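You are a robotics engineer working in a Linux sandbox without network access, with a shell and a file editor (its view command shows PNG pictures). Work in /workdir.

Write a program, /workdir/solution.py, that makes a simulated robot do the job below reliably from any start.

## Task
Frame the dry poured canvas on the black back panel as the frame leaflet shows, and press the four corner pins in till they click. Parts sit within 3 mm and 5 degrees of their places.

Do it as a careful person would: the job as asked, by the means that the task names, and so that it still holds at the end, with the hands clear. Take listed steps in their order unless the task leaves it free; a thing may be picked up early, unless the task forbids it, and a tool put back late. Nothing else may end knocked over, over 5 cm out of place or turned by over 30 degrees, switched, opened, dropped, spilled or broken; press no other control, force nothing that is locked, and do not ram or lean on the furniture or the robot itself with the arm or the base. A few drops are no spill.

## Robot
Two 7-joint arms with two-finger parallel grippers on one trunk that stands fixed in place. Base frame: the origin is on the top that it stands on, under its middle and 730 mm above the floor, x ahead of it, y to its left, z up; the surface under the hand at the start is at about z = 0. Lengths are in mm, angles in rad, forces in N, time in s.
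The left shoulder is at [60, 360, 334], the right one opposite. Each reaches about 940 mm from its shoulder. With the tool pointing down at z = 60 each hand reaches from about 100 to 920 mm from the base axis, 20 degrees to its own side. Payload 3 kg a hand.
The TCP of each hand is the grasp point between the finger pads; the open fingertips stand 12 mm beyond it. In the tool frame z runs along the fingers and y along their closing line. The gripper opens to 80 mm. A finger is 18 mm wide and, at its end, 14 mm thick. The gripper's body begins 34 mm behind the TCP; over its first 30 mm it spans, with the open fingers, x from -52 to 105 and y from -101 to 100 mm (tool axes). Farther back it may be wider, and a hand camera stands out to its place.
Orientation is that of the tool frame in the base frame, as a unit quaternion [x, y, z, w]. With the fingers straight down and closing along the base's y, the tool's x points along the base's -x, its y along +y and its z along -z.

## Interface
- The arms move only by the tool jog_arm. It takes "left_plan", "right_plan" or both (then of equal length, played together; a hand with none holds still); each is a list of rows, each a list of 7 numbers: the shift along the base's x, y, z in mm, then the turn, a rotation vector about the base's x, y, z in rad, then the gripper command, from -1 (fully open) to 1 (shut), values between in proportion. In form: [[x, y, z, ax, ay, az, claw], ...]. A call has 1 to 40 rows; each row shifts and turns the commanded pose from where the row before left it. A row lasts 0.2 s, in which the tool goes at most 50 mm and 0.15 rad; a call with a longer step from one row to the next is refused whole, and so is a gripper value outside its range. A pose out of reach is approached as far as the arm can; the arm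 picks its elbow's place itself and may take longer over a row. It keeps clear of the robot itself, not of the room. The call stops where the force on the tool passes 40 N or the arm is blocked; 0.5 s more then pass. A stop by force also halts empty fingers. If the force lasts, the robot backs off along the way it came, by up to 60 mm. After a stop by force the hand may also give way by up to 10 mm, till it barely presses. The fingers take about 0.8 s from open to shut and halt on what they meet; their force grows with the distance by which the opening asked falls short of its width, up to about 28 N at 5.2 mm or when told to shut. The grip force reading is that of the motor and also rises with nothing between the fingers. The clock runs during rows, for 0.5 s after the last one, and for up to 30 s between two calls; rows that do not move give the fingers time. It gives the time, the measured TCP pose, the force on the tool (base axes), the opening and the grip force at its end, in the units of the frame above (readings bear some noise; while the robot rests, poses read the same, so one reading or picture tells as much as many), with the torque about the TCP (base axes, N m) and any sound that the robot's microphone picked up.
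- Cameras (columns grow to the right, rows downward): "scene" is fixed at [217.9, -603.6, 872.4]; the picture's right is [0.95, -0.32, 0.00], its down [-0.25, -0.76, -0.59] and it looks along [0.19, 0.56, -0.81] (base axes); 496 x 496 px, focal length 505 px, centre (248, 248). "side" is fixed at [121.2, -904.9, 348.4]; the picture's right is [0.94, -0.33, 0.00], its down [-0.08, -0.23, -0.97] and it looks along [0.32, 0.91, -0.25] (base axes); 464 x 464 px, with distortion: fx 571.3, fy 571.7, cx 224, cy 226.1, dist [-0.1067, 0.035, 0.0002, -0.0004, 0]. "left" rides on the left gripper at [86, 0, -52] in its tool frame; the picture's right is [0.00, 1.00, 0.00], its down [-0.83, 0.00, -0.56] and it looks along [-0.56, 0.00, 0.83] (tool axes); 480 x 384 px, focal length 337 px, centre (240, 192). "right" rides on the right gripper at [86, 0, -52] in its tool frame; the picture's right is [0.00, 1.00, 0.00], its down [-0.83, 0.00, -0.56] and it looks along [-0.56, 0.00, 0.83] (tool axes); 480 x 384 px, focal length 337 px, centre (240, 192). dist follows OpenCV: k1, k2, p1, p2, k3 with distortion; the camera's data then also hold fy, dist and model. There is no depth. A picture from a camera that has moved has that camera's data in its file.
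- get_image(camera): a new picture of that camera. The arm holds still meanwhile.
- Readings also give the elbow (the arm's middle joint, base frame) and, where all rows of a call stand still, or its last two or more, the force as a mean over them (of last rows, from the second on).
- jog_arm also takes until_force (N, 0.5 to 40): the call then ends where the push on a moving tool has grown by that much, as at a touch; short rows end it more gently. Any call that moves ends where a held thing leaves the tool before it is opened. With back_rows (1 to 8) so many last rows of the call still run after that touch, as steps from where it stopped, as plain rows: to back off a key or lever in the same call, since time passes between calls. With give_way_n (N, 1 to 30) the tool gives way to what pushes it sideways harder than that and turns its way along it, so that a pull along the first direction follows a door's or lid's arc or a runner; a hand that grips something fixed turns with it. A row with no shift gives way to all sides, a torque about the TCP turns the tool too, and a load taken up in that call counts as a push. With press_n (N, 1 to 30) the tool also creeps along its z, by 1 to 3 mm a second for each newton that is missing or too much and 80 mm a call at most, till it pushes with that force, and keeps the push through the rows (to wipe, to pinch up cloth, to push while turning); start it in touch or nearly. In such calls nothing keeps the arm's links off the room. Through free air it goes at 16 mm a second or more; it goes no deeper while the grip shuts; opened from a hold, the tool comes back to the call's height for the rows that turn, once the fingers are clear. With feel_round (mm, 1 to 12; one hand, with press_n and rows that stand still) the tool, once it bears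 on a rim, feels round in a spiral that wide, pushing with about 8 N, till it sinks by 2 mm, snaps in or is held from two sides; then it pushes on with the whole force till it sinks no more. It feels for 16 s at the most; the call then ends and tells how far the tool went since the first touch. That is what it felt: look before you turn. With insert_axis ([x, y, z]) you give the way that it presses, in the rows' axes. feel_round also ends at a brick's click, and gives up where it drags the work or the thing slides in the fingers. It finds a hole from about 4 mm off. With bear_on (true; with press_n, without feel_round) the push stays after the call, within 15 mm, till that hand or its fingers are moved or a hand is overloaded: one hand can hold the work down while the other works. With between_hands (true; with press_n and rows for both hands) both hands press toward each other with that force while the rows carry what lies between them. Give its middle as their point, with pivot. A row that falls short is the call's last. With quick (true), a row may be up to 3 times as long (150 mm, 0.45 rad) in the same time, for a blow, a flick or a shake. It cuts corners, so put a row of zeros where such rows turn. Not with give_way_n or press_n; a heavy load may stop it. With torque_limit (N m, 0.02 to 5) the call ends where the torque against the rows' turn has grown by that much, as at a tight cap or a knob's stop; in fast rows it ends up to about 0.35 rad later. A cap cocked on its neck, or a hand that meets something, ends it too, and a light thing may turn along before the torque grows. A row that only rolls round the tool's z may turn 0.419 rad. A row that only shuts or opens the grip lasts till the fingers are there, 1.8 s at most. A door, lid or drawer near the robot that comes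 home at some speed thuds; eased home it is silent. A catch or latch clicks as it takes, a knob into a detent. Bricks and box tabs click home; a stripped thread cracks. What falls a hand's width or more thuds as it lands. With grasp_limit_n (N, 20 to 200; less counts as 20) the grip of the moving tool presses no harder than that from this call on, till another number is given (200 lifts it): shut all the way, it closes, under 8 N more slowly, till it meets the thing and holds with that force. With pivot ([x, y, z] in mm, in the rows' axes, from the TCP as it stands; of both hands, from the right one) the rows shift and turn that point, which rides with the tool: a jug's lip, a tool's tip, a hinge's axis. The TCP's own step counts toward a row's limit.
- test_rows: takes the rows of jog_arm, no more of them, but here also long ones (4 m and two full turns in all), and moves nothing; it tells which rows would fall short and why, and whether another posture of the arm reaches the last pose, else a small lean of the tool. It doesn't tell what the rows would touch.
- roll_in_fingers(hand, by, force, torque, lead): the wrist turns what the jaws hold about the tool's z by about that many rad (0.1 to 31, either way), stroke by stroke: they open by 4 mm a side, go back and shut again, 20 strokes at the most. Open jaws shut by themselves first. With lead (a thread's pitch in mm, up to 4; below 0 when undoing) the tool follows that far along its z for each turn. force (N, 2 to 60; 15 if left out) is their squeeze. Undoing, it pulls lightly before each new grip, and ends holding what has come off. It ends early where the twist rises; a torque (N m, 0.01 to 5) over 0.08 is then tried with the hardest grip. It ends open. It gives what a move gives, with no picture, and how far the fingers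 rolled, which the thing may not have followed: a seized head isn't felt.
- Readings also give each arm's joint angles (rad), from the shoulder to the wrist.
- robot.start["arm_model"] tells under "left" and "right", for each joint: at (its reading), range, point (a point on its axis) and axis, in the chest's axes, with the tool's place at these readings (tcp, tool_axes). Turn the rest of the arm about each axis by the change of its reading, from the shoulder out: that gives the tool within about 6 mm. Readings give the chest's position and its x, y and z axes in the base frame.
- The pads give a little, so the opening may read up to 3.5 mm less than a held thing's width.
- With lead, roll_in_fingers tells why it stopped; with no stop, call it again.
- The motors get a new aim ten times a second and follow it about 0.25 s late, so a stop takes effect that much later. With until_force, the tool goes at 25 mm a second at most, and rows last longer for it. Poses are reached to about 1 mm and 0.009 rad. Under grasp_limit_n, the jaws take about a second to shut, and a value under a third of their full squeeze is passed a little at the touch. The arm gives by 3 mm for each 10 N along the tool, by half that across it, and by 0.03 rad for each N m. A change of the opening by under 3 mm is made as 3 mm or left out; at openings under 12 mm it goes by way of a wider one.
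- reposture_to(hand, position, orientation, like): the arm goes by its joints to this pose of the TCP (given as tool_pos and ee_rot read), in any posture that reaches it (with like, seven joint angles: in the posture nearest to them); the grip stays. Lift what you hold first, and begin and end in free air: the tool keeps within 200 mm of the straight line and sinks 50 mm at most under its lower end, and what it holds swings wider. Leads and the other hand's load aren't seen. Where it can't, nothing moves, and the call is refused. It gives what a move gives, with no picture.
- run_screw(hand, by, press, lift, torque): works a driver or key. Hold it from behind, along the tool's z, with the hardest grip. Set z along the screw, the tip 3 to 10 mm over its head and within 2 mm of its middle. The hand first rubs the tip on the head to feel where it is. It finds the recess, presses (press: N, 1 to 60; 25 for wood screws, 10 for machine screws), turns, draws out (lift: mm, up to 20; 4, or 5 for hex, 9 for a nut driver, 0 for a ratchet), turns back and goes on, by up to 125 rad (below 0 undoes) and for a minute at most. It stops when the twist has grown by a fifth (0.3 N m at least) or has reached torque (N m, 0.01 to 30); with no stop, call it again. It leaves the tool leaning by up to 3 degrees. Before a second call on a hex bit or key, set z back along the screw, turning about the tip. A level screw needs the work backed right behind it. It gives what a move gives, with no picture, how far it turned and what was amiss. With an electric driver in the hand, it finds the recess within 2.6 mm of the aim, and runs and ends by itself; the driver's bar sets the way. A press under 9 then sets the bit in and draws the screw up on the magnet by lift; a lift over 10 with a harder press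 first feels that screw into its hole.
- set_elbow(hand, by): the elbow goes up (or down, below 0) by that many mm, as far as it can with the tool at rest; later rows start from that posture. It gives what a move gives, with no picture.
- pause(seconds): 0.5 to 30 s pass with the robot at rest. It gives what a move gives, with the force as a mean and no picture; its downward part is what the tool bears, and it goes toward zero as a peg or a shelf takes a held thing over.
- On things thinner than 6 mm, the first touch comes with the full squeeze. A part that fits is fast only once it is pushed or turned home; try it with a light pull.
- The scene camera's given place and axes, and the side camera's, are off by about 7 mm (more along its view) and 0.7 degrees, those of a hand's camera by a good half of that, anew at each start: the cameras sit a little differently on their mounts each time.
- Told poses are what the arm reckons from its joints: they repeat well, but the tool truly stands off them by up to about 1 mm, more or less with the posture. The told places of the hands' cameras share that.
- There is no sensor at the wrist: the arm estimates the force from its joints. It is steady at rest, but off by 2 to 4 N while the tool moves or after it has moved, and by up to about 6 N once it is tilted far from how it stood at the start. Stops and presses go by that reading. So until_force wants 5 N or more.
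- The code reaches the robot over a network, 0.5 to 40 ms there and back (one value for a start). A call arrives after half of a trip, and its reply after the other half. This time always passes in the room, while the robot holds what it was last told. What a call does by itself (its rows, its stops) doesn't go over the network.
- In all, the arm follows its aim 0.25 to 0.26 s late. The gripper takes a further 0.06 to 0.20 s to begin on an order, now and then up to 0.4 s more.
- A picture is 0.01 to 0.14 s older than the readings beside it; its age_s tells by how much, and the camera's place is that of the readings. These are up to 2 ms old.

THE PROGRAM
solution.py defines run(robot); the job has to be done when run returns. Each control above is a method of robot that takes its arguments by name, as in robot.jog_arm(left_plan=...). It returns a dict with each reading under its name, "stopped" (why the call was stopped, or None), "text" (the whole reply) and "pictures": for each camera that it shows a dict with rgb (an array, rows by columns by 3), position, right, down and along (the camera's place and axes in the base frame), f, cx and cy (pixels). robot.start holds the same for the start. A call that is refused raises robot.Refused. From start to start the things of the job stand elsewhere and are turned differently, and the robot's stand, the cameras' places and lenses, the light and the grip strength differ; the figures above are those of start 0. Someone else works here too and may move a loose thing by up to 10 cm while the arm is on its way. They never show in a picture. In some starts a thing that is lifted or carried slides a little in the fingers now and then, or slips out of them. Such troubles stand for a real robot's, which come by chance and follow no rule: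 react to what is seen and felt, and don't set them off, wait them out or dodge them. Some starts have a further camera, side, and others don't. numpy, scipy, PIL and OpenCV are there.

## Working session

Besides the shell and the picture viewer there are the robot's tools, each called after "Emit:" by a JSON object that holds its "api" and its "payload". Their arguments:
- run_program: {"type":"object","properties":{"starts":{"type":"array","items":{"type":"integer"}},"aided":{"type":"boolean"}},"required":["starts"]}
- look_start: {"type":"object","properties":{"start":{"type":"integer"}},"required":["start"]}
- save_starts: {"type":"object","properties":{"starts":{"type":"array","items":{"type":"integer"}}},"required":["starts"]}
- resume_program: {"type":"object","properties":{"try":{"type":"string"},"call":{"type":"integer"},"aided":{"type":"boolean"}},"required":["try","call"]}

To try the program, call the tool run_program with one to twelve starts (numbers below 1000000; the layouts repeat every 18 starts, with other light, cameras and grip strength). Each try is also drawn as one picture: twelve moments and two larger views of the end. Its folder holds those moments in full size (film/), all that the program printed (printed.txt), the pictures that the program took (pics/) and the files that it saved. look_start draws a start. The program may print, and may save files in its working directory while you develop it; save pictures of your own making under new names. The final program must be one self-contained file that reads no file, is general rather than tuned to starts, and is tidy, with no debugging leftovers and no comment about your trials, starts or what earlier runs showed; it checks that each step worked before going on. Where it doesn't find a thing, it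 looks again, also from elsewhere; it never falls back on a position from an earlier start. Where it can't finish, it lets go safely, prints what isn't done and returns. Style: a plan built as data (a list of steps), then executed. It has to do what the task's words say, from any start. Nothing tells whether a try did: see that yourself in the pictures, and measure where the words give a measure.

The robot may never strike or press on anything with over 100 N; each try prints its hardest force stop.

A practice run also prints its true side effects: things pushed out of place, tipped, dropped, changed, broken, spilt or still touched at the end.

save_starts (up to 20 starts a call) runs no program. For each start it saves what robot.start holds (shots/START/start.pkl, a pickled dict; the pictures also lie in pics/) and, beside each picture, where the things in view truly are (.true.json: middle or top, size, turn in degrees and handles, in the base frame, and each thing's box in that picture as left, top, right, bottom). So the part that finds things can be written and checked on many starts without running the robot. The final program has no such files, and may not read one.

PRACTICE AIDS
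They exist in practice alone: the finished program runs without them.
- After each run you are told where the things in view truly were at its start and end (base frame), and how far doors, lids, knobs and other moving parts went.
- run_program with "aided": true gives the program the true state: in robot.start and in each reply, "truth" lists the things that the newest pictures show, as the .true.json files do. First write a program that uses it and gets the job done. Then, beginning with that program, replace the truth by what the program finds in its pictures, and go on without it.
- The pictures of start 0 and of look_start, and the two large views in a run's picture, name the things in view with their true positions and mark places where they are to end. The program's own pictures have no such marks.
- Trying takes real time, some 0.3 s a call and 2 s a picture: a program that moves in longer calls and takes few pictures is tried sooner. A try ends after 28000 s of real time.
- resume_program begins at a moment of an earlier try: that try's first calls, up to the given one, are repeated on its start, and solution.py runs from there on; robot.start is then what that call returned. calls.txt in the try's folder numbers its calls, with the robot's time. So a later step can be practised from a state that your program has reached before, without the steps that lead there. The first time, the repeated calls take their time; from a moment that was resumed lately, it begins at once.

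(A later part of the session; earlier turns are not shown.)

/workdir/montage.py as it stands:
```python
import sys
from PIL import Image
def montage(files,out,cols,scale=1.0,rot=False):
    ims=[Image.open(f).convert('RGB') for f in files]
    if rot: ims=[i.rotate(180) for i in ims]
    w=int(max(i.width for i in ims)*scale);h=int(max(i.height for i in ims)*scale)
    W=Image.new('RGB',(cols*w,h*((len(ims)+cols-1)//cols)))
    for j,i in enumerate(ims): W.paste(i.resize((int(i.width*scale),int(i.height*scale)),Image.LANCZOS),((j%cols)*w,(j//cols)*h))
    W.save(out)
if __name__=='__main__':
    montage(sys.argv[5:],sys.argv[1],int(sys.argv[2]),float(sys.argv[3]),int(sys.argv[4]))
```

```bash
cd /workdir && cat > /tmp/a.py <<'E'
import pickle, json, glob
import numpy as np
for i in (0,18,36,54,1,19,37,2,20,38,1000,1001):
    d={}
    for f in glob.glob(f'shots/{i}/pics/*.true.json'):
        for t in json.load(open(f))['things']:
            d[(t['name'],tuple(t.get('centre',[])))]=t
    s=pickle.load(open(f'shots/{i}/start.pkl','rb'))
    from scipy.spatial.transform import Rotation as R
    o=[]
    for h in ('left','right'):
        p=s['pictures'][h]; Rt=R.from_quat(s[h+'_ee_rot']).inv()
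        o.append((np.round(Rt.apply(p['position']-s[h+'_tool_pos']),1).tolist(),np.round(Rt.apply(p['along']),3).tolist(),p['f'],p['rgb'].shape[:2],'dist' in p))
    print('---',i, list(s['pictures']), s['left_tool_pos'], o)
    print('   ','; '.join(f"{k[0].split()[0][:3]+k[0].split()[-1][:3]} {[int(v) for v in d[k]['centre']]} {int(d[k]['yaw'])}/{d[k]['tilt']}" for k in sorted(d) if 'shirt' not in k[0] and 'size' in d[k]))
E
python3 /tmp/a.py
```

```text
--- 0 ['scene', 'right', 'left', 'side'] [593.6, 120.8, 358.6] [([86.0, 0.3, -51.7], [-0.562, 0.0, 0.827], 336.8, (384, 480), False), ([86.7, 0.4, -51.9], [-0.563, 0.001, 0.827], 336.8, (384, 480), False)]
    canspa [195, -199, 13] 92/0; canspa [284, -343, 25] 58/0; corpin [198, -11, 13] -163/103; corpin [304, -180, 17] 139/83; corpin [416, -170, 17] 110/83; corpin [476, -137, 17] 29/83; drycan [413, -332, 51] -90/0; fralea [631, -71, 133] -88/0; fraboa [353, -52, 28] -90/0; lowrai [274, 75, 29] -3/0; lowrai [301, 228, 29] -8/0; upprai [353, 287, 29] 0/0; upprai [493, 4, 29] -88/0
--- 18 ['scene', 'right', 'left', 'side'] [639.4, 123.3, 251.9] [([85.7, 0.1, -51.5], [-0.563, -0.001, 0.826], 336.8, (384, 480), False), ([86.4, 0.8, -51.9], [-0.563, -0.001, 0.826], 336.8, (384, 480), False)]
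    bacpan [353, -52, 21] -90/0; canspa [195, -199, 13] 92/0; canspa [284, -343, 25] 58/0; corpin [198, -11, 13] -163/103; corpin [416, -170, 17] 110/83; corpin [476, -137, 17] 29/83; drycan [413, -332, 51] -90/0; fralea [631, -71, 133] -88/0; fraboa [353, -52, 28] -90/0; lowrai [274, 75, 29] -3/0; lowrai [301, 228, 29] -8/0; upprai [353, 287, 29] 0/0; upprai [493, 4, 29] -88/0
--- 36 ['scene', 'right', 'left', 'side'] [510.3, 64.8, 354.1] [([86.6, -0.9, -51.7], [-0.561, -0.002, 0.827], 336.8, (384, 480), False), ([85.9, -0.5, -51.9], [-0.563, -0.001, 0.826], 336.8, (384, 480), False)]
    bacpan [353, -52, 21] -90/0; canspa [195, -199, 13] 92/0; canspa [284, -343, 25] 58/0; corpin [198, -11, 13] -163/103; corpin [304, -180, 17] 139/83; corpin [416, -170, 17] 110/83; corpin [476, -137, 17] 29/83; drycan [413, -332, 51] -90/0; fralea [631, -71, 133] -88/0; fraboa [353, -52, 28] -90/0; lowrai [274, 75, 29] -3/0; lowrai [301, 228, 29] -8/0; upprai [353, 287, 29] 0/0; upprai [493, 4, 29] -88/0
--- 54 ['scene', 'right', 'left', 'side'] [617.1, 42.5, 331.7] [([86.5, 0.3, -51.8], [-0.562, 0.001, 0.827], 336.8, (384, 480), False), ([86.6, 0.1, -52.0], [-0.563, 0.0, 0.827], 336.8, (384, 480), False)]
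    bacpan [353, -52, 21] -90/0; canspa [195, -199, 13] 92/0; canspa [284, -343, 25] 58/0; corpin [198, -11, 13] -163/103; corpin [304, -180, 17] 139/83; corpin [416, -170, 17] 110/83; corpin [476, -137, 17] 29/83; drycan [413, -332, 51] -90/0; fralea [631, -71, 133] -88/0; fraboa [353, -52, 28] -90/0; lowrai [274, 75, 29] -3/0; lowrai [301, 228, 29] -8/0; upprai [353, 287, 29] 0/0; upprai [493, 4, 29] -88/0
--- 1 ['scene', 'right', 'left', 'side'] [560.8, 137.6, 278.8] [([86.6, 0.3, -51.8], [-0.562, -0.001, 0.827], 336.8, (384, 480), False), ([86.9, 0.0, -51.7], [-0.562, -0.0, 0.827], 336.8, (384, 480), False)]
    bacpan [353, -52, 21] -90/0; canspa [198, -288, 23] 34/9; canspa [293, -332, 25] -90/0; corpin [181, -426, 6] 65/83; corpin [195, -38, 12] 177/65; corpin [477, -188, 17] 60/83; drycan [413, -332, 51] -90/0; fralea [645, -95, 133] -92/0; fraboa [353, -52, 28] -90/0; lowrai [419, 104, 29] -15/0; lowrai [421, 249, 29] 3/0; upprai [353, 171, 29] 0/0; upprai [353, 287, 29] 0/0
--- 19 ['scene', 'right', 'left', 'side'] [484.0, 31.6, 359.2] [([85.6, 0.5, -51.6], [-0.563, 0.0, 0.826], 336.8, (384, 480), False), ([86.1, 0.4, -51.9], [-0.562, 0.001, 0.827], 336.8, (384, 480), False)]
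    bacpan [353, -52, 21] -90/0; canspa [198, -288, 23] 34/9; canspa [293, -332, 25] -90/0; corpin [181, -425, 6] 65/83; corpin [195, -38, 12] 177/65; corpin [369, -234, 17] -106/83; corpin [477, -188, 17] 60/83; drycan [413, -332, 51] -90/0; fralea [645, -95, 133] -92/0; fraboa [353, -52, 28] -90/0; lowrai [419, 104, 29] -15/0; lowrai [421, 249, 29] 3/0; upprai [353, 171, 29] 0/0; upprai [353, 287, 29] 0/0
--- 37 ['scene', 'right', 'left', 'side'] [639.9, 136.3, 263.7] [([85.9, -0.5, -51.5], [-0.564, 0.0, 0.826], 336.8, (384, 480), False), ([85.9, -0.5, -52.1], [-0.563, 0.001, 0.826], 336.8, (384, 480), False)]
    bacpan [353, -52, 21] -90/0; canspa [198, -288, 23] 34/9; canspa [293, -332, 25] -90/0; corpin [181, -425, 6] 65/83; corpin [195, -38, 12] 177/65; corpin [477, -188, 17] 60/83; drycan [413, -332, 51] -90/0; fralea [645, -95, 133] -92/0; fraboa [353, -52, 28] -90/0; lowrai [419, 104, 29] -15/0; lowrai [421, 249, 29] 3/0; upprai [353, 171, 29] 0/0; upprai [353, 287, 29] 0/0
--- 2 ['scene', 'right', 'left', 'side'] [491.8, 195.4, 349.8] [([87.0, -0.1, -51.4], [-0.563, 0.0, 0.827], 336.8, (384, 480), False), ([86.8, -0.4, -51.9], [-0.562, 0.001, 0.827], 336.8, (384, 480), False)]
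    bacpan [303, 98, 21] -90/0; canspa [141, -98, 21] -112/13; canspa [294, -271, 25] 1/0; corpin [151, -244, 13] -172/105; corpin [444, 74, 18] 29/119; corpin [445, 45, 16] 20/77; corpin [456, 0, 13] 25/103; drycan [363, -182, 51] -90/0; fralea [597, 98, 133] -90/0; fraboa [303, 98, 28] -90/0; lowrai [261, 281, 29] 180/0; lowrai [303, 379, 29] 0/0; upprai [303, 321, 29] 0/0; upprai [366, 441, 29] 12/0
--- 20 ['scene', 'right', 'left', 'side'] [554.3, 298.8, 299.4] [([86.7, -0.9, -51.7], [-0.562, -0.0, 0.827], 336.8, (384, 480), False), ([86.2, -0.5, -52.2], [-0.562, -0.001, 0.827], 336.8, (384, 480), False)]
    bacpan [303, 98, 21] -90/0; canspa [141, -98, 21] -112/13; canspa [294, -271, 25] 1/0; corpin [151, -244, 13] -172/105; corpin [444, 74, 18] 29/119; corpin [445, 45, 16] 20/77; corpin [456, 0, 13] 25/103; drycan [363, -182, 51] -90/0; fralea [597, 98, 133] -90/0; fraboa [303, 98, 28] -90/0; lowrai [261, 281, 29] 180/0; lowrai [303, 379, 29] 0/0; upprai [303, 321, 29] 0/0; upprai [366, 441, 29] 12/0
--- 38 ['scene', 'right', 'left', 'side'] [635.2, 271.8, 320.5] [([86.0, 0.9, -51.5], [-0.563, 0.001, 0.827], 336.8, (384, 480), False), ([86.4, 0.5, -51.8], [-0.563, 0.002, 0.826], 336.8, (384, 480), False)]
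    canspa [141, -98, 21] -112/13; canspa [294, -271, 25] 1/0; corpin [151, -244, 13] -172/105; corpin [444, 74, 18] 29/119; corpin [445, 45, 16] 20/77; corpin [456, 0, 13] 25/103; drycan [363, -182, 51] -90/0; fralea [597, 98, 133] -90/0; lowrai [261, 281, 29] 180/0; lowrai [303, 379, 29] 0/0; upprai [303, 321, 29] 0/0; upprai [366, 441, 29] 12/0
--- 1000 ['scene', 'right', 'left', 'side'] [443.8, 350.5, 322.3] [([86.5, 0.4, -51.6], [-0.562, 0.001, 0.827], 336.8, (384, 480), False), ([86.6, -0.2, -51.9], [-0.562, 0.0, 0.827], 336.8, (384, 480), False)]
    bacpan [303, 98, 21] -90/0; canspa [164, -152, 25] 65/0; canspa [243, -182, 25] -90/0; corpin [182, -276, 16] -9/79; corpin [290, -37, 17] -57/83; corpin [446, 155, 17] 45/116; corpin [463, 176, 5] -16/83; drycan [363, -182, 51] -90/0; fralea [592, 105, 133] -93/0; fraboa [303, 98, 28] -90/0; lautra [328, 618, 25] 0/0; lowrai [303, 263, 29] 0/0; lowrai [303, 379, 29] 0/0; upprai [303, 321, 29] 0/0; upprai [303, 437, 29] 0/0
--- 1001 ['scene', 'right', 'left', 'side'] [533.1, 161.5, 296.8] [([85.7, 0.1, -51.7], [-0.562, 0.002, 0.827], 336.8, (384, 480), False), ([86.0, 0.3, -51.6], [-0.563, 0.001, 0.827], 336.8, (384, 480), False)]
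    bacpan [303, -2, 21] -90/0; canspa [188, -282, 25] -90/0; canspa [243, -282, 25] -90/0; corpin [140, -242, 5] 173/83; corpin [231, -120, 17] 47/83; corpin [378, -160, 40] -90/0; corpin [446, 10, 16] 30/113; drycan [363, -282, 51] -90/0; fralea [592, -27, 133] -90/0; fraboa [303, -2, 28] -90/0; lowrai [303, 163, 29] 0/0; lowrai [303, 279, 29] 0/0; upprai [303, 221, 29] 0/0; upprai [303, 337, 29] 0/0
```

```bash
cd /workdir && cat > /tmp/a.py <<'E'
import pickle, numpy as np
from scipy.spatial.transform import Rotation as R
out=pickle.load(open('runs/003_start11/out.pkl','rb'))
print(out[0].keys(), out[0]['truth'][:1] if isinstance(out[0]['truth'],list) else out[0]['truth'].keys())
E
python3 /tmp/a.py
cat > solution.py <<'E'
import numpy as np, pickle, time
from scipy.spatial.transform import Rotation as Rot
CAM=np.array([86.,0,-52])
DOWN=Rot.from_quat([0,1,0,0])
def run(robot):
    st=dict(robot.start)
    def pose(h): return np.array(st[h+'_tool_pos']), Rot.from_quat(st[h+'_ee_rot'])
    def rows(h,p,R,claw=-1):
        p0,R0=pose(h); d=np.array(p)-p0; rv=(R*R0.inv()).as_rotvec()
        n=int(max(np.linalg.norm(d)/40,np.linalg.norm(rv)/0.13))+1
        return [[*(d/n),*(rv/n),claw]]*n
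    def move(h,p,R,claw=-1):
        r=robot.jog_arm(**{h+'_plan':rows(h,p,R,claw)})
        st.update(r)
        p1,R1=pose(h)
        if np.linalg.norm(p1-p)>2 or r['stopped']: print(h,p,'err',np.round(p1-p,1),round((R1*R.inv()).magnitude(),4),r['stopped'])
        return r
    out=[]
    truth={}
    def look(h,campos,pitch,yaw=0,tag=''):
        R=Rot.from_euler('z',yaw,degrees=True)*Rot.from_euler('y',pitch,degrees=True)*DOWN
        p=np.array(campos)-R.apply(CAM)
        r=move(h,p,R)
        g=robot.get_image(camera=h)
        out.append(dict(tag=tag,hand=h,pic=g['pictures'][h],state={k:v for k,v in r.items() if k not in('text','pictures','truth')},truth=g.get('truth')))
        return g
    def aim(h,target,dist,pitch,yaw,tag):
        R=Rot.from_euler('z',yaw,degrees=True)*Rot.from_euler('y',pitch,degrees=True)*DOWN
        return look(h,np.array(target)-dist*R.apply([-0.562,0,0.827]),pitch,yaw,tag)
    move('left',[400,400,350],DOWN)
    move('right',[400,-300,350],DOWN)
    g=look('right',[330,20,440],34,0,'first')
    T=g['truth']
    P=np.array([t['centre'] for t in T if t['name'] in('back panel','framing board')][0]); P[2]=18
    for h,s in (('right',-1),('left',1)):
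        aim(h,P,270,34,0,'cal')
        aim(h,P,270,20,75,'cal')
        aim(h,P,270,5,0,'cal')
        aim(h,P,270,20,-75,'cal')
        for dx,dy,z,pt in ((-100,0,330,34),(100,0,330,20),(90,190,330,24),(90,370,330,24),(-100,370,330,34),(-100,190,330,34)):
            look(h,[P[0]+dx,P[1]+s*dy,z],pt,0,'survey')
        move(h,[400,s*400,350],DOWN)
    pickle.dump(dict(views=out,start=robot.start),open('out.pkl','wb'))
    t=robot.test_rows(left_plan=[[0,-700,0,0,0,0,-1],[0,-500,0,0,0,0,-1]]); print(t)
    t=robot.test_rows(right_plan=[[0,300,-200,0,0,2.5,-1],[0,0,0,0,0,2.5,-1]]); print(t)
    t=robot.test_rows(right_plan=[[0,300,-200,0,0,1,-1]]); print(t)
E
```

```text
dict_keys(['stopped', 'text', 'taken', 'truth', 'pictures']) [{'name': 'canvas spacer', 'centre': [243.0, -282.0, 25.0], 'size': [148.0, 20.0, 25.0], 'yaw': -90.0, 'tilt': 0, 'foot_top_z': [12.0, 37.0]}]
```

Emit:
{"api": "run_program", "payload": {"starts": [0,1], "aided": true}}

```text
start 0: the program ran to its end; ended at 55 s after 49 calls; force stops 0; side effects: none; picture: runs/005_start0/film.png
truly, at the start (base frame, mm): canvas spacer middle [195.0, -199.0, 13.0], turned 92.0 degrees; canvas spacer middle [284.0, -343.0, 25.0], turned 58.0 degrees; dry poured canvas middle [413.0, -332.0, 51.0], turned -90.0 degrees; lower frame rail middle [274.0, 75.0, 29.0], turned -3.0 degrees; upper frame rail middle [493.0, 4.0, 29.0], turned -88.0 degrees; lower frame rail middle [301.0, 228.0, 29.0], turned -8.0 degrees; upper frame rail middle [353.0, 287.0, 29.0], turned 0.0 degrees; corner pin middle [416.0, -170.0, 17.0], turned 110.0 degrees; corner pin middle [476.0, -137.0, 17.0], turned 29.0 degrees; corner pin middle [198.0, -11.0, 13.0], turned -163.0 degrees; corner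 pin middle [304.0, -180.0, 17.0], turned 139.0 degrees; frame leaflet middle [631.0, -71.0, 133.0], turned -88.0 degrees; folded purple paint shirt middle [339.0, -557.0, 31.0], turned -89.0 degrees; folded teal paint shirt middle [338.0, -565.0, 10.0], turned -91.0 degrees; framing board middle [353.0, -52.0, 28.0], turned -90.0 degrees
truly, at the end (base frame, mm): canvas spacer middle [195.0, -199.0, 13.0], turned 92.0 degrees; canvas spacer middle [284.0, -343.0, 25.0], turned 58.0 degrees; dry poured canvas middle [413.0, -332.0, 51.0], turned -90.0 degrees; lower frame rail middle [274.0, 75.0, 29.0], turned -3.0 degrees; upper frame rail middle [493.0, 4.0, 29.0], turned -88.0 degrees; lower frame rail middle [301.0, 228.0, 29.0], turned -8.0 degrees; upper frame rail middle [353.0, 287.0, 29.0], turned 0.0 degrees; corner pin middle [416.0, -170.0, 17.0], turned 110.0 degrees; corner pin middle [476.0, -137.0, 17.0], turned 29.0 degrees; corner pin middle [198.0, -11.0, 13.0], turned -163.0 degrees; corner pin middle [304.0, -180.0, 17.0], turned 139.0 degrees; yellow paint shirt middle [369.0, 471.0, 36.0], its own corners (two of the hem, then the upper outer ends) [[373.0, 392.0, 5.0], [365.0, 464.0, 5.0], [467.0, 520.0, 5.0], [292.0, 416.0, 5.0]], the middle of its top edge [392.0, 555.0, 9.0], 20% lying open; laundry tray middle [378.0, 468.0, 25.0], turned 0.0 degrees; folded purple paint shirt middle [339.0, -557.0, 31.0], turned -89.0 degrees; folded teal paint shirt middle [338.0, -565.0, 10.0], turned -91.0 degrees
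'yaw': -91.0, 'tilt': 0, 'foot_top_z': [-2.0, 22.0]}], 'pictures': {}}
{'stopped': None, 'text': 'every row is in reach', 'every row is in reach': '', 'truth': [{'name': 'canvas spacer', 'centre': [195.0, -199.0, 13.0], 'size': [148.0, 20.0, 25.0], 'yaw': 92.0, 'tilt': 0, 'foot_top_z': [0.0, 25.0]}, {'name': 'canvas spacer', 'centre': [284.0, -343.0, 25.0], 'size': [148.0, 20.0, 25.0], 'yaw': 58.0, 'tilt': 0, 'foot_top_z': [12.0, 37.0]}, {'name': 'dry poured canvas', 'centre': [413.0, -332.0, 51.0], 'size': [150.0, 150.0, 17.0], 'yaw': -90.0, 'tilt': 0, 'foot_top_z': [42.0, 59.0]}, {'name': 'lower frame rail', 'centre': [274.0, 75.0, 29.0], 'size': [200.0, 20.0, 34.0], 'yaw': -3.0, 'tilt': 0, 'foot_top_z': [12.0, 46.0]}, {'name': 'upper frame rail', 'centre': [493.0, 4.0, 29.0], 'size': [200.0, 20.0, 34.0], 'yaw': -88.0, 'tilt': 0, 'foot_top_z': [12.0, 46.0]}, {'name': 'lower frame rail', 'centre': [301.0, 228.0, 29.0], 'size': [200.0, 20.0, 34.0], 'yaw': -8.0, 'tilt': 0, 'foot_top_z': [12.0, 46.0]}, {'name': 'upper frame rail', 'centre': [353.0, 287.0, 29.0], 'size': [200.0, 20.0, 34.0], 'yaw': 0.0, 'tilt': 0, 'foot_top_z': [12.0, 46.0]}, {'name': 'corner pin', 'centre': [416.0, -170.0, 17.0], 'size': [15.0, 15.0, 49.0], 'yaw': 110.0, 'tilt': 83, 'foot_top_z': [6.0, 29.0]}, {'name': 'corner pin', 'centre': [476.0, -137.0, 17.0], 'size': [15.0, 15.0, 49.0], 'yaw': 29.0, 'tilt': 83, 'foot_top_z': [6.0, 29.0]}, {'name': 'corner pin', 'centre': [198.0, -11.0, 13.0], 'size': [15.0, 15.0, 49.0], 'yaw': -163.0, 'tilt': 103, 'foot_top_z': [-1.0, 26.0]}, {'name': 'corner pin', 'centre': [304.0, -180.0, 17.0], 'size': [15.0, 15.0, 49.0], 'yaw': 139.0, 'tilt': 83, 'foot_top_z': [6.0, 29.0]}, {'name': 'yellow paint shirt', 'centre': [369.0, 471.0, 36.0], 'corners': [[486.0, 518.0,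 12.0], [403.0, 570.0, 6.0], [269.0, 400.0, 8.0], [318.0, 370.0, 8.0]], 'top_z': 115.0, 'own_corners': [[373.0, 392.0, 5.0], [365.0, 464.0, 5.0], [467.0, 520.0, 5.0], [292.0, 416.0, 5.0]], 'lies_open': 0.2, 'neck': [392.0, 555.0, 9.0]}, {'name': 'laundry tray', 'centre': [378.0, 468.0, 25.0], 'size': [310.0, 240.0, 50.0], 'yaw': 0.0, 'tilt': 0, 'foot_top_z': [0.0, 50.0]}, {'name': 'folded purple paint shirt', 'centre': [339.0, -557.0, 31.0], 'size': [189.0, 229.0, 21.0], 'yaw': -89.0, 'tilt': 0, 'foot_top_z': [21.0, 42.0]}, {'name': 'folded teal paint shirt', 'centre': [338.0, -565.0, 10.0], 'size': [189.0, 229.0, 21.0], 'yaw': -91.0, 'tilt': 0, 'foot_top_z': [-2.0, 22.0]}], 'pictures': {}}

start 1: the program ran to its end; ended at 59 s after 49 calls; force stops 0; side effects: none; picture: runs/005_start1/film.png
truly, at the start (base frame, mm): canvas spacer middle [293.0, -332.0, 25.0], turned -90.0 degrees; canvas spacer middle [198.0, -288.0, 23.0], turned 34.0 degrees; dry poured canvas middle [413.0, -332.0, 51.0], turned -90.0 degrees; lower frame rail middle [419.0, 104.0, 29.0], turned -15.0 degrees; upper frame rail middle [353.0, 171.0, 29.0], turned 0.0 degrees; lower frame rail middle [421.0, 249.0, 29.0], turned 3.0 degrees; upper frame rail middle [353.0, 287.0, 29.0], turned 0.0 degrees; corner pin middle [195.0, -38.0, 12.0], turned 177.0 degrees; corner pin middle [477.0, -188.0, 17.0], turned 60.0 degrees; corner pin middle [181.0, -426.0, 6.0], turned 65.0 degrees; frame leaflet middle [645.0, -95.0, 133.0], turned -92.0 degrees; folded purple paint shirt middle [339.0, -557.0, 31.0], turned -89.0 degrees; folded teal paint shirt middle [338.0, -565.0, 10.0], turned -91.0 degrees; back panel middle [353.0, -52.0, 21.0], turned -90.0 degrees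; framing board middle [353.0, -52.0, 28.0], turned -90.0 degrees
truly, at the end (base frame, mm): canvas spacer middle [293.0, -332.0, 25.0], turned -90.0 degrees; canvas spacer middle [198.0, -288.0, 23.0], turned 34.0 degrees; dry poured canvas middle [413.0, -332.0, 51.0], turned -90.0 degrees; lower frame rail middle [419.0, 104.0, 29.0], turned -15.0 degrees; upper frame rail middle [353.0, 171.0, 29.0], turned 0.0 degrees; lower frame rail middle [421.0, 249.0, 29.0], turned 3.0 degrees; upper frame rail middle [353.0, 287.0, 29.0], turned 0.0 degrees; corner pin middle [195.0, -38.0, 12.0], turned 177.0 degrees; corner pin middle [477.0, -188.0, 17.0], turned 60.0 degrees; corner pin middle [181.0, -426.0, 6.0], turned 65.0 degrees; corner pin middle [369.0, -234.0, 17.0], turned -106.0 degrees; yellow paint shirt middle [369.0, 471.0, 36.0], its own corners (two of the hem, then the upper outer ends) [[373.0, 392.0, 5.0], [365.0, 464.0, 5.0], [467.0, 520.0, 5.0], [292.0, 416.0, 5.0]], the middle of its top edge [392.0, 555.0, 9.0], 20% lying open; laundry tray middle [378.0, 468.0, 25.0], turned 0.0 degrees; folded purple paint shirt middle [339.0, -557.0, 31.0], turned -89.0 degrees; folded teal paint shirt middle [338.0, -565.0, 10.0], turned -91.0 degrees
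'yaw': -91.0, 'tilt': 0, 'foot_top_z': [-2.0, 22.0]}], 'pictures': {}}
{'stopped': None, 'text': 'every row is in reach', 'every row is in reach': '', 'truth': [{'name': 'canvas spacer', 'centre': [293.0, -332.0, 25.0], 'size': [148.0, 20.0, 25.0], 'yaw': -90.0, 'tilt': 0, 'foot_top_z': [12.0, 37.0]}, {'name': 'canvas spacer', 'centre': [198.0, -288.0, 23.0], 'size': [148.0, 20.0, 25.0], 'yaw': 34.0, 'tilt': 9, 'foot_top_z': [0.0, 46.0]}, {'name': 'dry poured canvas', 'centre': [413.0, -332.0, 51.0], 'size': [150.0, 150.0, 17.0], 'yaw': -90.0, 'tilt': 0, 'foot_top_z': [42.0, 59.0]}, {'name': 'lower frame rail', 'centre': [419.0, 104.0, 29.0], 'size': [200.0, 20.0, 34.0], 'yaw': -15.0, 'tilt': 0, 'foot_top_z': [12.0, 46.0]}, {'name': 'upper frame rail', 'centre': [353.0, 171.0, 29.0], 'size': [200.0, 20.0, 34.0], 'yaw': 0.0, 'tilt': 0, 'foot_top_z': [12.0, 46.0]}, {'name': 'lower frame rail', 'centre': [421.0, 249.0, 29.0], 'size': [200.0, 20.0, 34.0], 'yaw': 3.0, 'tilt': 0, 'foot_top_z': [12.0, 46.0]}, {'name': 'upper frame rail', 'centre': [353.0, 287.0, 29.0], 'size': [200.0, 20.0, 34.0], 'yaw': 0.0, 'tilt': 0, 'foot_top_z': [12.0, 46.0]}, {'name': 'corner pin', 'centre': [195.0, -38.0, 12.0], 'size': [15.0, 15.0, 49.0], 'yaw': 177.0, 'tilt': 65, 'foot_top_z': [-5.0, 29.0]}, {'name': 'corner pin', 'centre': [477.0, -188.0, 17.0], 'size': [15.0, 15.0, 49.0], 'yaw': 60.0, 'tilt': 83, 'foot_top_z': [6.0, 29.0]}, {'name': 'corner pin', 'centre': [181.0, -426.0, 6.0], 'size': [15.0, 15.0, 49.0], 'yaw': 65.0, 'tilt': 83, 'foot_top_z': [-7.0, 19.0]}, {'name': 'corner pin', 'centre': [369.0, -234.0, 17.0], 'size': [15.0, 15.0, 49.0], 'yaw': -106.0, 'tilt': 83, 'foot_top_z': [6.0, 29.0]}, {'name': 'yellow paint shirt', 'centre': [369.0, 471.0, 36.0], 'corners': [[487.0, 518.0,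 12.0], [404.0, 570.0, 6.0], [269.0, 400.0, 8.0], [318.0, 370.0, 8.0]], 'top_z': 115.0, 'own_corners': [[373.0, 392.0, 5.0], [365.0, 464.0, 5.0], [467.0, 520.0, 5.0], [292.0, 416.0, 5.0]], 'lies_open': 0.2, 'neck': [392.0, 555.0, 9.0]}, {'name': 'laundry tray', 'centre': [378.0, 468.0, 25.0], 'size': [310.0, 240.0, 50.0], 'yaw': 0.0, 'tilt': 0, 'foot_top_z': [0.0, 50.0]}, {'name': 'folded purple paint shirt', 'centre': [339.0, -557.0, 31.0], 'size': [189.0, 229.0, 21.0], 'yaw': -89.0, 'tilt': 0, 'foot_top_z': [21.0, 42.0]}, {'name': 'folded teal paint shirt', 'centre': [338.0, -565.0, 10.0], 'size': [189.0, 229.0, 21.0], 'yaw': -91.0, 'tilt': 0, 'foot_top_z': [-2.0, 22.0]}], 'pictures': {}}
```

```bash
cd /workdir; cut -c1-700 runs/005_start0/printed.txt; cut -c1-200 runs/005_start1/printed.txt; cat > /tmp/a.py <<'E'
import pickle, numpy as np
from scipy.spatial.transform import Rotation as R
out=pickle.load(open('runs/005_start0/out.pkl','rb'))['views']
for v in out:
    h=v['hand'];s=v['state'];p=v['pic']
    Rt=R.from_quat(s[h+'_ee_rot']).inv()
    print(h,np.round(Rt.apply(p['position']-s[h+'_tool_pos']),1),np.round(Rt.apply(p['along']),4),np.round(Rt.apply(p['right']),4),s[h+'_ee_rot'],s[h+'_joint angles'])
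E
python3 /tmp/a.py;  F=($(ls runs/005_start1/pics/*.png | grep -v 000_)); python3 montage.py v/a.png 6 0.66 1 ${F[@]}
```

```text
{'stopped': None, 'text': 'left hand would fall short: row 1, 2 (row 1: the arm would meet the other arm; short by 50.0 mm and 0.0 rad; no clear posture reaches the last pose from here)', 'left hand would fall short': 'row 1, 2 (row 1: the arm would meet the other arm; short by 50.0 mm and 0.0 rad; no clear posture reaches the last pose from here)', 'truth': [{'name': 'canvas spacer', 'centre': [195.0, -199.0, 13.0], 'size': [148.0, 20.0, 25.0], 'yaw': 92.0, 'tilt': 0, 'foot_top_z': [0.0, 25.0]}, {'name': 'canvas spacer', 'centre': [284.0, -343.0, 25.0], 'size': [148.0, 20.0, 25.0], 'yaw': 58.0, 'tilt': 0, 'foot_top_z': [12.0, 37.0]}, {'name': 'dry poured canvas', 'centre': [413.0, -332.0, 5
{'stopped': None, 'text': 'every row is in reach', 'every row is in reach': '', 'truth': [{'name': 'canvas spacer', 'centre': [195.0, -199.0, 13.0], 'size': [148.0, 20.0, 25.0], 'yaw': 92.0, 'tilt': 0, 'foot_top_z': [0.0, 25.0]}, {'name': 'canvas spacer', 'centre': [284.0, -343.0, 25.0], 'size': [148.0, 20.0, 25.0], 'yaw': 58.0, 'tilt': 0, 'foot_top_z': [12.0, 37.0]}, {'name': 'dry poured canvas', 'centre': [413.0, -332.0, 51.0], 'size': [150.0, 150.0, 17.0], 'yaw': -90.0, 'tilt': 0, 'foot_top_z': [42.0, 59.0]}, {'name': 'lower frame rail', 'centre': [274.0, 75.0, 29.0], 'size': [200.0, 20.0, 34.0], 'yaw': -3.0, 'tilt': 0, 'foot_top_z': [12.0, 46.0]}, {'name': 'upper frame rail', 'centre': [
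{'stopped': None, 'text': 'every row is in reach', 'every row is in reach': '', 'truth': [{'name': 'canvas spacer', 'centre': [195.0, -199.0, 13.0], 'size': [148.0, 20.0, 25.0], 'yaw': 92.0, 'tilt': 0, 'foot_top_z': [0.0, 25.0]}, {'name': 'canvas spacer', 'centre': [284.0, -343.0, 25.0], 'size': [148.0, 20.0, 25.0], 'yaw': 58.0, 'tilt': 0, 'foot_top_z': [12.0, 37.0]}, {'name': 'dry poured canvas', 'centre': [413.0, -332.0, 51.0], 'size': [150.0, 150.0, 17.0], 'yaw': -90.0, 'tilt': 0, 'foot_top_z': [42.0, 59.0]}, {'name': 'lower frame rail', 'centre': [274.0, 75.0, 29.0], 'size': [200.0, 20.0, 34.0], 'yaw': -3.0, 'tilt': 0, 'foot_top_z': [12.0, 46.0]}, {'name': 'upper frame rail', 'centre': [
{'stopped': None, 'text': 'left hand would fall short: row 1, 2 (row 1: the arm would meet the other arm; short by 58.0 mm and 0.0 rad; no clear posture reaches the last pose from here)', 'left hand w
{'stopped': None, 'text': 'every row is in reach', 'every row is in reach': '', 'truth': [{'name': 'canvas spacer', 'centre': [293.0, -332.0, 25.0], 'size': [148.0, 20.0, 25.0], 'yaw': -90.0, 'tilt': 
{'stopped': None, 'text': 'every row is in reach', 'every row is in reach': '', 'truth': [{'name': 'canvas spacer', 'centre': [293.0, -332.0, 25.0], 'size': [148.0, 20.0, 25.0], 'yaw': -90.0, 'tilt': 
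right [ 86.5   0.2 -51.5] [-0.5625  0.0015  0.8268] [ 3.0e-04  1.0e+00 -1.7e-03] [-0.001, 0.957, -0.001, -0.291] [0.283, 0.096, 0.459, 1.908, 0.346, 1.599, 0.679]
right [ 86.2   0.7 -51.6] [-5.627e-01  7.000e-04  8.267e-01] [ 5.e-04  1.e+00 -5.e-04] [-0.001, 0.955, 0.002, -0.296] [0.23, 0.209, 0.391, 2.173, 0.278, 1.283, 0.483]
right [ 85.6   0.  -51.9] [-0.5624  0.0012  0.827 ] [-4.0e-04  1.0e+00 -1.7e-03] [-0.599, 0.782, -0.105, -0.138] [0.337, -0.002, 0.525, 2.396, -0.166, 1.072, -0.342]
right [ 86.4   0.4 -51.9] [-0.5625  0.0013  0.8268] [-2.0e-04  1.0e+00 -1.8e-03] [0.002, 0.999, -0.002, -0.042] [0.34, -0.243, 0.565, 2.686, 0.288, 0.738, 0.672]
right [ 86.9  -0.1 -51.8] [-5.616e-01  1.000e-04  8.274e-01] [6.e-04 1.e+00 3.e-04] [0.602, 0.78, 0.107, -0.137] [0.262, -0.206, 0.525, 2.683, 0.773, 0.593, 1.459]
right [ 86.5   0.5 -51.6] [-0.5622  0.0011  0.827 ] [-0.0015  1.     -0.0024] [-0.004, 0.956, 0.003, -0.294] [0.319, -0.094, 0.414, 2.414, 0.44, 1.312, 0.494]
right [ 86.5   0.2 -51.7] [-0.5616  0.0009  0.8273] [0.0015 1.     0.    ] [0.001, 0.985, -0.001, -0.174] [0.25, 0.278, 0.311, 1.895, 0.103, 1.283, 0.518]
right [ 86.6   0.5 -52. ] [-5.617e-01  7.000e-04  8.273e-01] [ 1.e-03  1.e+00 -3.e-04] [0.001, 0.979, 0.001, -0.205] [0.058, 0.063, 0.169, 2.173, 0.086, 1.309, 0.192]
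right [ 86.3   0.3 -51.8] [-5.619e-01 -4.000e-04  8.271e-01] [6.e-04 1.e+00 8.e-04] [0.0, 0.978, 0.001, -0.21] [-0.115, 0.042, -0.003, 2.197, -0.049, 1.323, -0.098]
right [ 86.5   0.5 -52.1] [-5.625e-01  7.000e-04  8.268e-01] [-0.e+00  1.e+00 -9.e-04] [-0.001, 0.957, -0.003, -0.291] [-0.18, -0.435, 0.003, 2.738, -0.103, 1.421, -0.133]
right [ 86.6   0.4 -51.9] [-0.5617  0.0015  0.8274] [ 8.0e-04  1.0e+00 -1.3e-03] [0.001, 0.956, -0.001, -0.293] [0.082, -0.393, 0.25, 2.695, 0.257, 1.417, 0.171]
left [ 86.    0.5 -51.9] [-5.626e-01 -2.000e-04  8.268e-01] [-3.e-04  1.e+00 -0.e+00] [0.0, 0.956, -0.001, -0.292] [0.508, 0.37, 0.265, 1.932, 0.321, 1.302, 0.62]
left [ 85.6  -0.2 -51.8] [-0.5631  0.0014  0.8264] [ 1.4e-03  1.0e+00 -7.0e-04] [-0.599, 0.782, -0.104, -0.139] [0.642, 0.028, 0.291, 2.471, 0.583, 0.499, 1.744]
left [ 86.2   0.2 -51.7] [-0.562   0.0015  0.8272] [-0.      1.     -0.0019] [0.002, 0.999, -0.003, -0.044] [0.674, 0.026, 0.347, 2.426, 0.103, 0.735, 0.941]
left [ 86.6   0.5 -51.6] [-0.562   0.      0.8272] [1.e-04 1.e+00 0.e+00] [0.597, 0.783, 0.107, -0.137] [0.686, 0.227, 0.312, 2.098, -0.19, 1.169, -0.195]
left [ 85.9   0.5 -51.7] [-5.635e-01  7.000e-04  8.262e-01] [ 4.e-04  1.e+00 -6.e-04] [0.0, 0.957, -0.001, -0.29] [0.63, 0.115, 0.264, 2.175, 0.44, 1.274, 0.675]
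left [ 85.9   0.6 -52. ] [-0.5631 -0.      0.8265] [-1.e-04  1.e+00  0.e+00] [0.0, 0.985, 0.001, -0.175] [0.546, 0.443, 0.148, 1.637, 0.161, 1.342, 0.63]
left [ 85.8   0.4 -51.8] [-5.625e-01  1.000e-04  8.268e-01] [-5.e-04  1.e+00 -5.e-04] [0.001, 0.979, -0.001, -0.206] [0.354, 0.154, 0.054, 2.056, 0.161, 1.318, 0.337]
left [ 85.9   0.5 -51.8] [-0.563   0.0012  0.8265] [-1.0e-04  1.0e+00 -1.7e-03] [0.001, 0.978, -0.001, -0.21] [0.176, 0.04, -0.098, 2.203, 0.038, 1.319, 0.058]
left [ 85.8   0.2 -52.2] [-5.619e-01 -3.000e-04  8.272e-01] [0.0014 1.     0.0013] [0.001, 0.957, 0.005, -0.29] [0.225, -0.447, -0.098, 2.747, 0.033, 1.424, 0.134]
left [ 85.7   0.1 -51.9] [-0.5616  0.0013  0.8274] [ 1.6e-03  1.0e+00 -5.0e-04] [-0.001, 0.956, 0.0, -0.294] [0.445, -0.237, 0.133, 2.567, 0.346, 1.347, 0.398]
```

View /workdir/v/a.png

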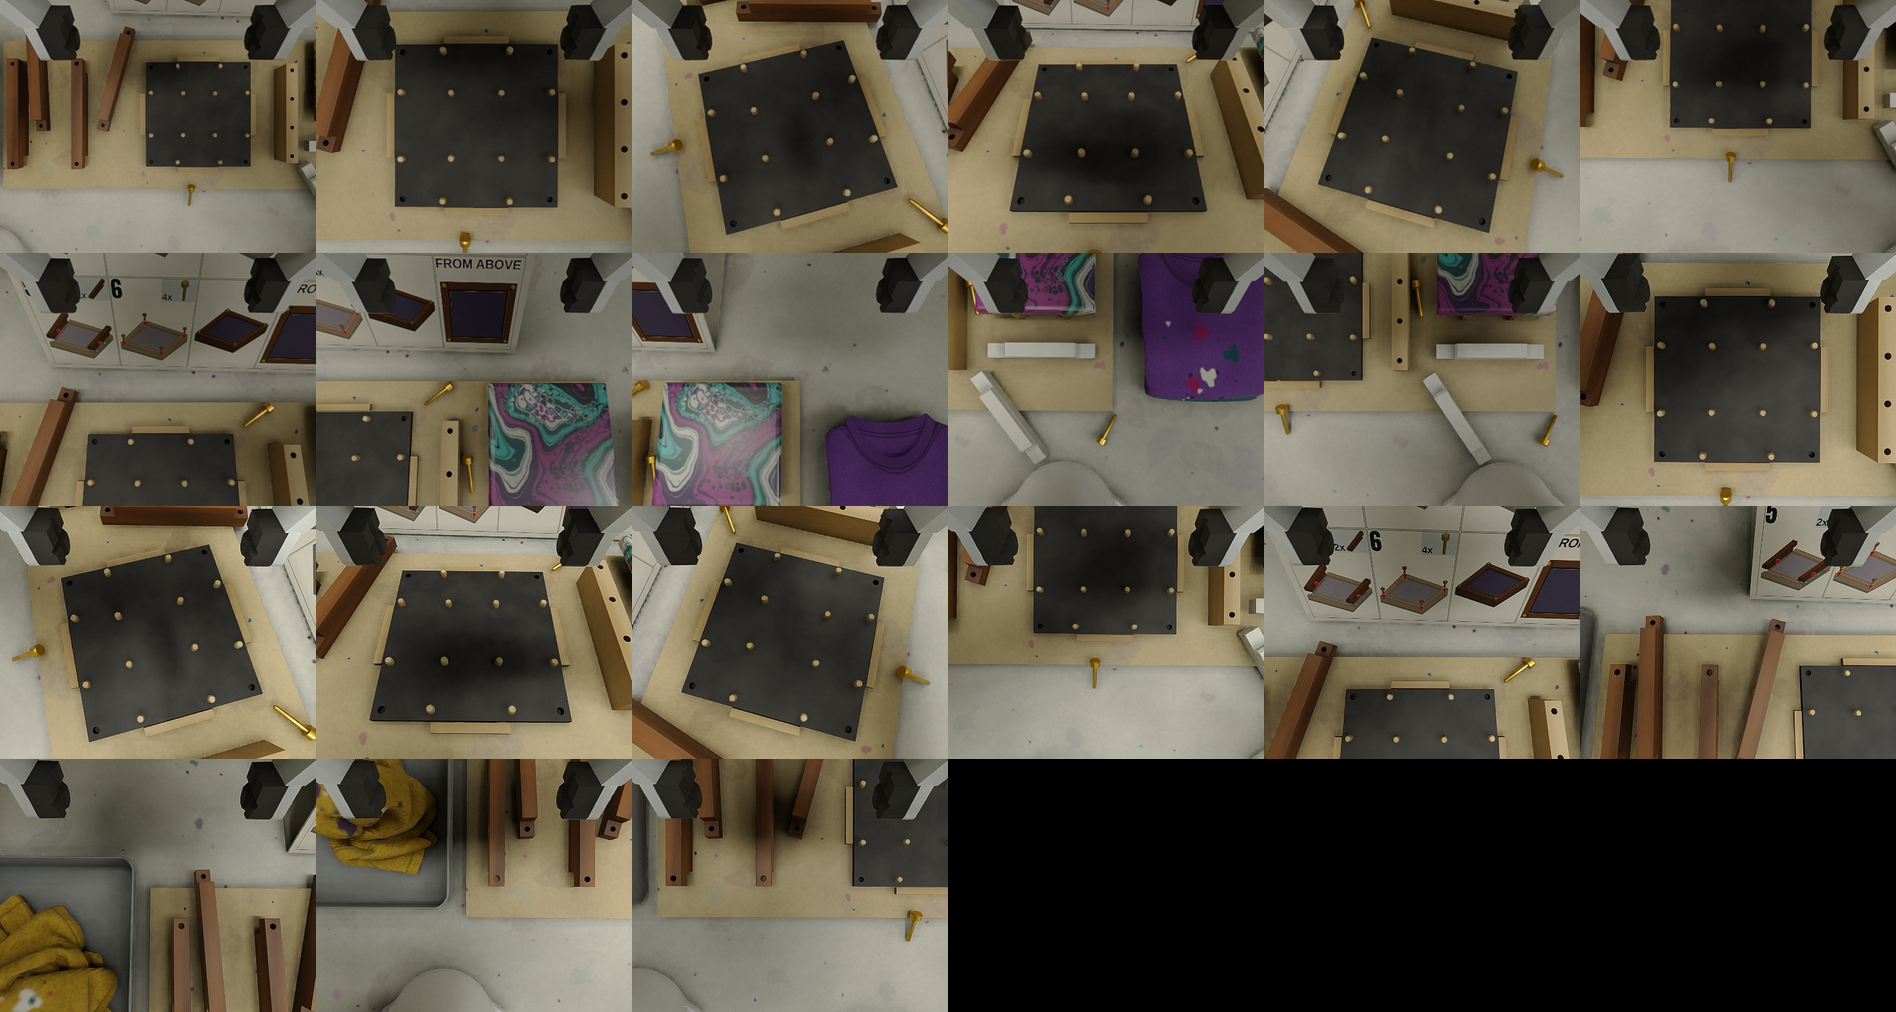

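```bash
cd /workdir && cat > explore_head.py <<'E'
import numpy as np, pickle, time
from scipy.spatial.transform import Rotation as Rot
CAM=np.array([86.,0,-52])
DOWN=Rot.from_quat([0,1,0,0])
def ori(pitch,yaw): return Rot.from_euler('z',yaw,degrees=True)*Rot.from_euler('y',pitch,degrees=True)*DOWN
class X:
    def __init__(s,robot):
        s.robot=robot; s.st=dict(robot.start); s.out=[]; s.claw={'left':-1,'right':-1}; s.log=open('log.txt','w')
    def p(s,*a): print(*a,file=s.log,flush=True)
    def pose(s,h): return np.array(s.st[h+'_tool_pos']), Rot.from_quat(s.st[h+'_ee_rot'])
    def rows(s,h,p,R,step=40,n=None):
        p0,R0=s.pose(h); d=np.array(p)-p0; rv=(R*R0.inv()).as_rotvec()
        n=n or int(max(np.linalg.norm(d)/step,np.linalg.norm(rv)/0.13))+1
        return [[*(d/n),*(rv/n),s.claw[h]]]*n
    def jog(s,**k):
        r=s.robot.jog_arm(**k); s.st.update(r); return r
    def move(s,h,p,R=None,step=40,**k):
        R=s.pose(h)[1] if R is None else R
        r=s.jog(**{h+'_plan':s.rows(h,p,R,step)},**k)
        p1,R1=s.pose(h)
        if np.linalg.norm(p1-p)>2 or r['stopped']: s.p(h,p,'err',np.round(p1-p,1),round((R1*R.inv()).magnitude(),4),r['stopped'])
        return r
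    def grip(s,h,c,n=5,**k):
        s.claw[h]=c; r=s.jog(**{h+'_plan':[[0,0,0,0,0,0,c]]*n},**k); s.p('grip',h,c,r[h+'_gripper_width'],r[h+'_gripper_force']); return r
    def shot(s,h,tag=''):
        g=s.robot.get_image(camera=h)
        s.out.append(dict(tag=tag,hand=h,pic=g['pictures'][h],state={k:v for k,v in s.st.items() if k not in('text','pictures','truth','arm_model')},truth=g.get('truth')))
        return g
    def look(s,h,campos,pitch,yaw=0,tag=''):
        R=ori(pitch,yaw); s.move(h,np.array(campos)-R.apply(CAM),R); return s.shot(h,tag)
    def aim(s,h,target,dist,pitch,yaw,tag=''):
        return s.look(h,np.array(target)-dist*ori(pitch,yaw).apply([-0.562,0,0.827]),pitch,yaw,tag)
    def save(s): pickle.dump(dict(views=s.out,start=s.robot.start),open('out.pkl','wb'))
E
cat explore_head.py > solution.py; cat >> solution.py <<'E'
def run(robot):
    x=X(robot)
    x.move('left',[400,450,350],DOWN); x.move('right',[400,-300,350],DOWN)
    P=np.array([353,98,18.])
    for h,s in (('left',1),('right',-1)):
        x.aim(h,P,270,34,0,'cal'); x.aim(h,P,270,20,75,'cal'); x.aim(h,P,270,5,0,'cal'); x.aim(h,P,270,20,-75,'cal')
        x.move(h,[400,s*450 if s>0 else -200,350],DOWN)
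    h='right'
    x.aim(h,[525,-186,10],170,-5,0,'spacer')
    x.aim(h,[525,-186,10],170,20,0,'spacer')
    x.move(h,[450,-250,250],ori(0,0))
    x.aim(h,[500,-200,30],200,-15,100,'spacer')
    x.aim(h,[276,-279,17],125,10,0,'pin')
    x.aim(h,[276,-279,17],125,10,-80,'pin')
    x.aim(h,[276,-279,17],125,10,60,'pin')
    x.move(h,[350,-200,200],ori(0,0))
    x.aim(h,[413,-250,45],200,-35,80,'canvas')
    x.move(h,[350,-200,200],ori(0,0))
    x.aim(h,P+[-40,-60,0],130,-20,0,'peg')
    x.aim(h,P+[-60,-70,0],140,34,0,'peg')
    x.move(h,[400,-250,300],ori(0,0))
    x.move('left',[420,150,230],ori(0,0))
    x.aim(h,[400,150,290],330,-45,90,'hand')
    x.move('left',[420,150,230],ori(0,-90)); x.shot(h,'hand')
    x.move('left',[420,150,230],ori(0,-45)); x.shot(h,'hand')
    x.move('left',[420,150,230],ori(0,0));x.move('left',[420,150,230],ori(0,90)); x.shot(h,'hand')
    x.aim(h,[420,150,240],170,-50,90,'hand')
    x.grip('left',1); x.shot(h,'hand'); x.shot('left','closed')
    x.move(h,[400,-150,300],ori(-50,90))
    x.move('left',[420,150,230],ori(0,0));  x.aim(h,[420,150,240],260,-50,90,'hand')
    x.save()
E
```

```text
(no output)
```

Emit:
{"api": "run_program", "payload": {"starts": [12], "aided": true}}

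```text
start 12: the program ran to its end; ended at 93 s after 61 calls; force stops 0; side effects: none; picture: runs/006_start12/film.png
truly, at the start (base frame, mm): canvas spacer middle [525.0, -186.0, 10.0], turned 87.0 degrees; canvas spacer middle [192.0, -160.0, 21.0], turned 73.0 degrees; dry poured canvas middle [413.0, -182.0, 51.0], turned -90.0 degrees; lower frame rail middle [298.0, 254.0, 29.0], turned 17.0 degrees; upper frame rail middle [353.0, 321.0, 29.0], turned 0.0 degrees; lower frame rail middle [353.0, 379.0, 29.0], turned 0.0 degrees; upper frame rail middle [290.0, 448.0, 29.0], turned -169.0 degrees; corner pin middle [276.0, -279.0, 17.0], turned -104.0 degrees; corner pin middle [511.0, 37.0, 12.0], turned 28.0 degrees; frame leaflet middle [650.0, 74.0, 133.0], turned -91.0 degrees; yellow paint shirt middle [369.0, 621.0, 36.0], its own corners (two of the hem, then the upper outer ends) [[373.0, 542.0, 5.0], [365.0, 614.0, 5.0], [467.0, 670.0, 5.0], [292.0, 566.0, 5.0]], the middle of its top edge [392.0, 705.0, 9.0], 20% lying open; laundry tray middle [378.0, 618.0, 25.0], turned 0.0 degrees; framing board middle [353.0, 98.0, 28.0], turned -90.0 degrees; back panel middle [353.0, 98.0, 21.0], turned -90.0 degrees
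truly, at the end (base frame, mm): canvas spacer middle [525.0, -186.0, 10.0], turned 87.0 degrees; canvas spacer middle [192.0, -160.0, 21.0], turned 73.0 degrees; dry poured canvas middle [413.0, -182.0, 51.0], turned -90.0 degrees; lower frame rail middle [298.0, 254.0, 29.0], turned 17.0 degrees; upper frame rail middle [353.0, 321.0, 29.0], turned 0.0 degrees; lower frame rail middle [353.0, 379.0, 29.0], turned 0.0 degrees; upper frame rail middle [290.0, 448.0, 29.0], turned -169.0 degrees; corner pin middle [276.0, -279.0, 17.0], turned -104.0 degrees; corner pin middle [511.0, 37.0, 12.0], turned 28.0 degrees; back panel middle [353.0, 98.0, 21.0], turned -90.0 degrees; framing board middle [353.0, 98.0, 28.0], turned -90.0 degrees; frame leaflet middle [650.0, 74.0, 133.0], turned -91.0 degrees
```

```bash
cd /workdir && cat runs/006_start12/log.txt; F=($(ls runs/006_start12/pics/*.png | grep -v 000_)); python3 montage.py v/a.png 4 1.0 1 ${F[@]:8:8};  python3 montage.py v/b.png 4 1.0 1 ${F[@]:16:8}
```

```text
right [ 280.24255443 -303.06072182   64.85953951] err [ 5.8  4.7 -1.5] 0.2534 None
grip left 1 0.0 27.0
```

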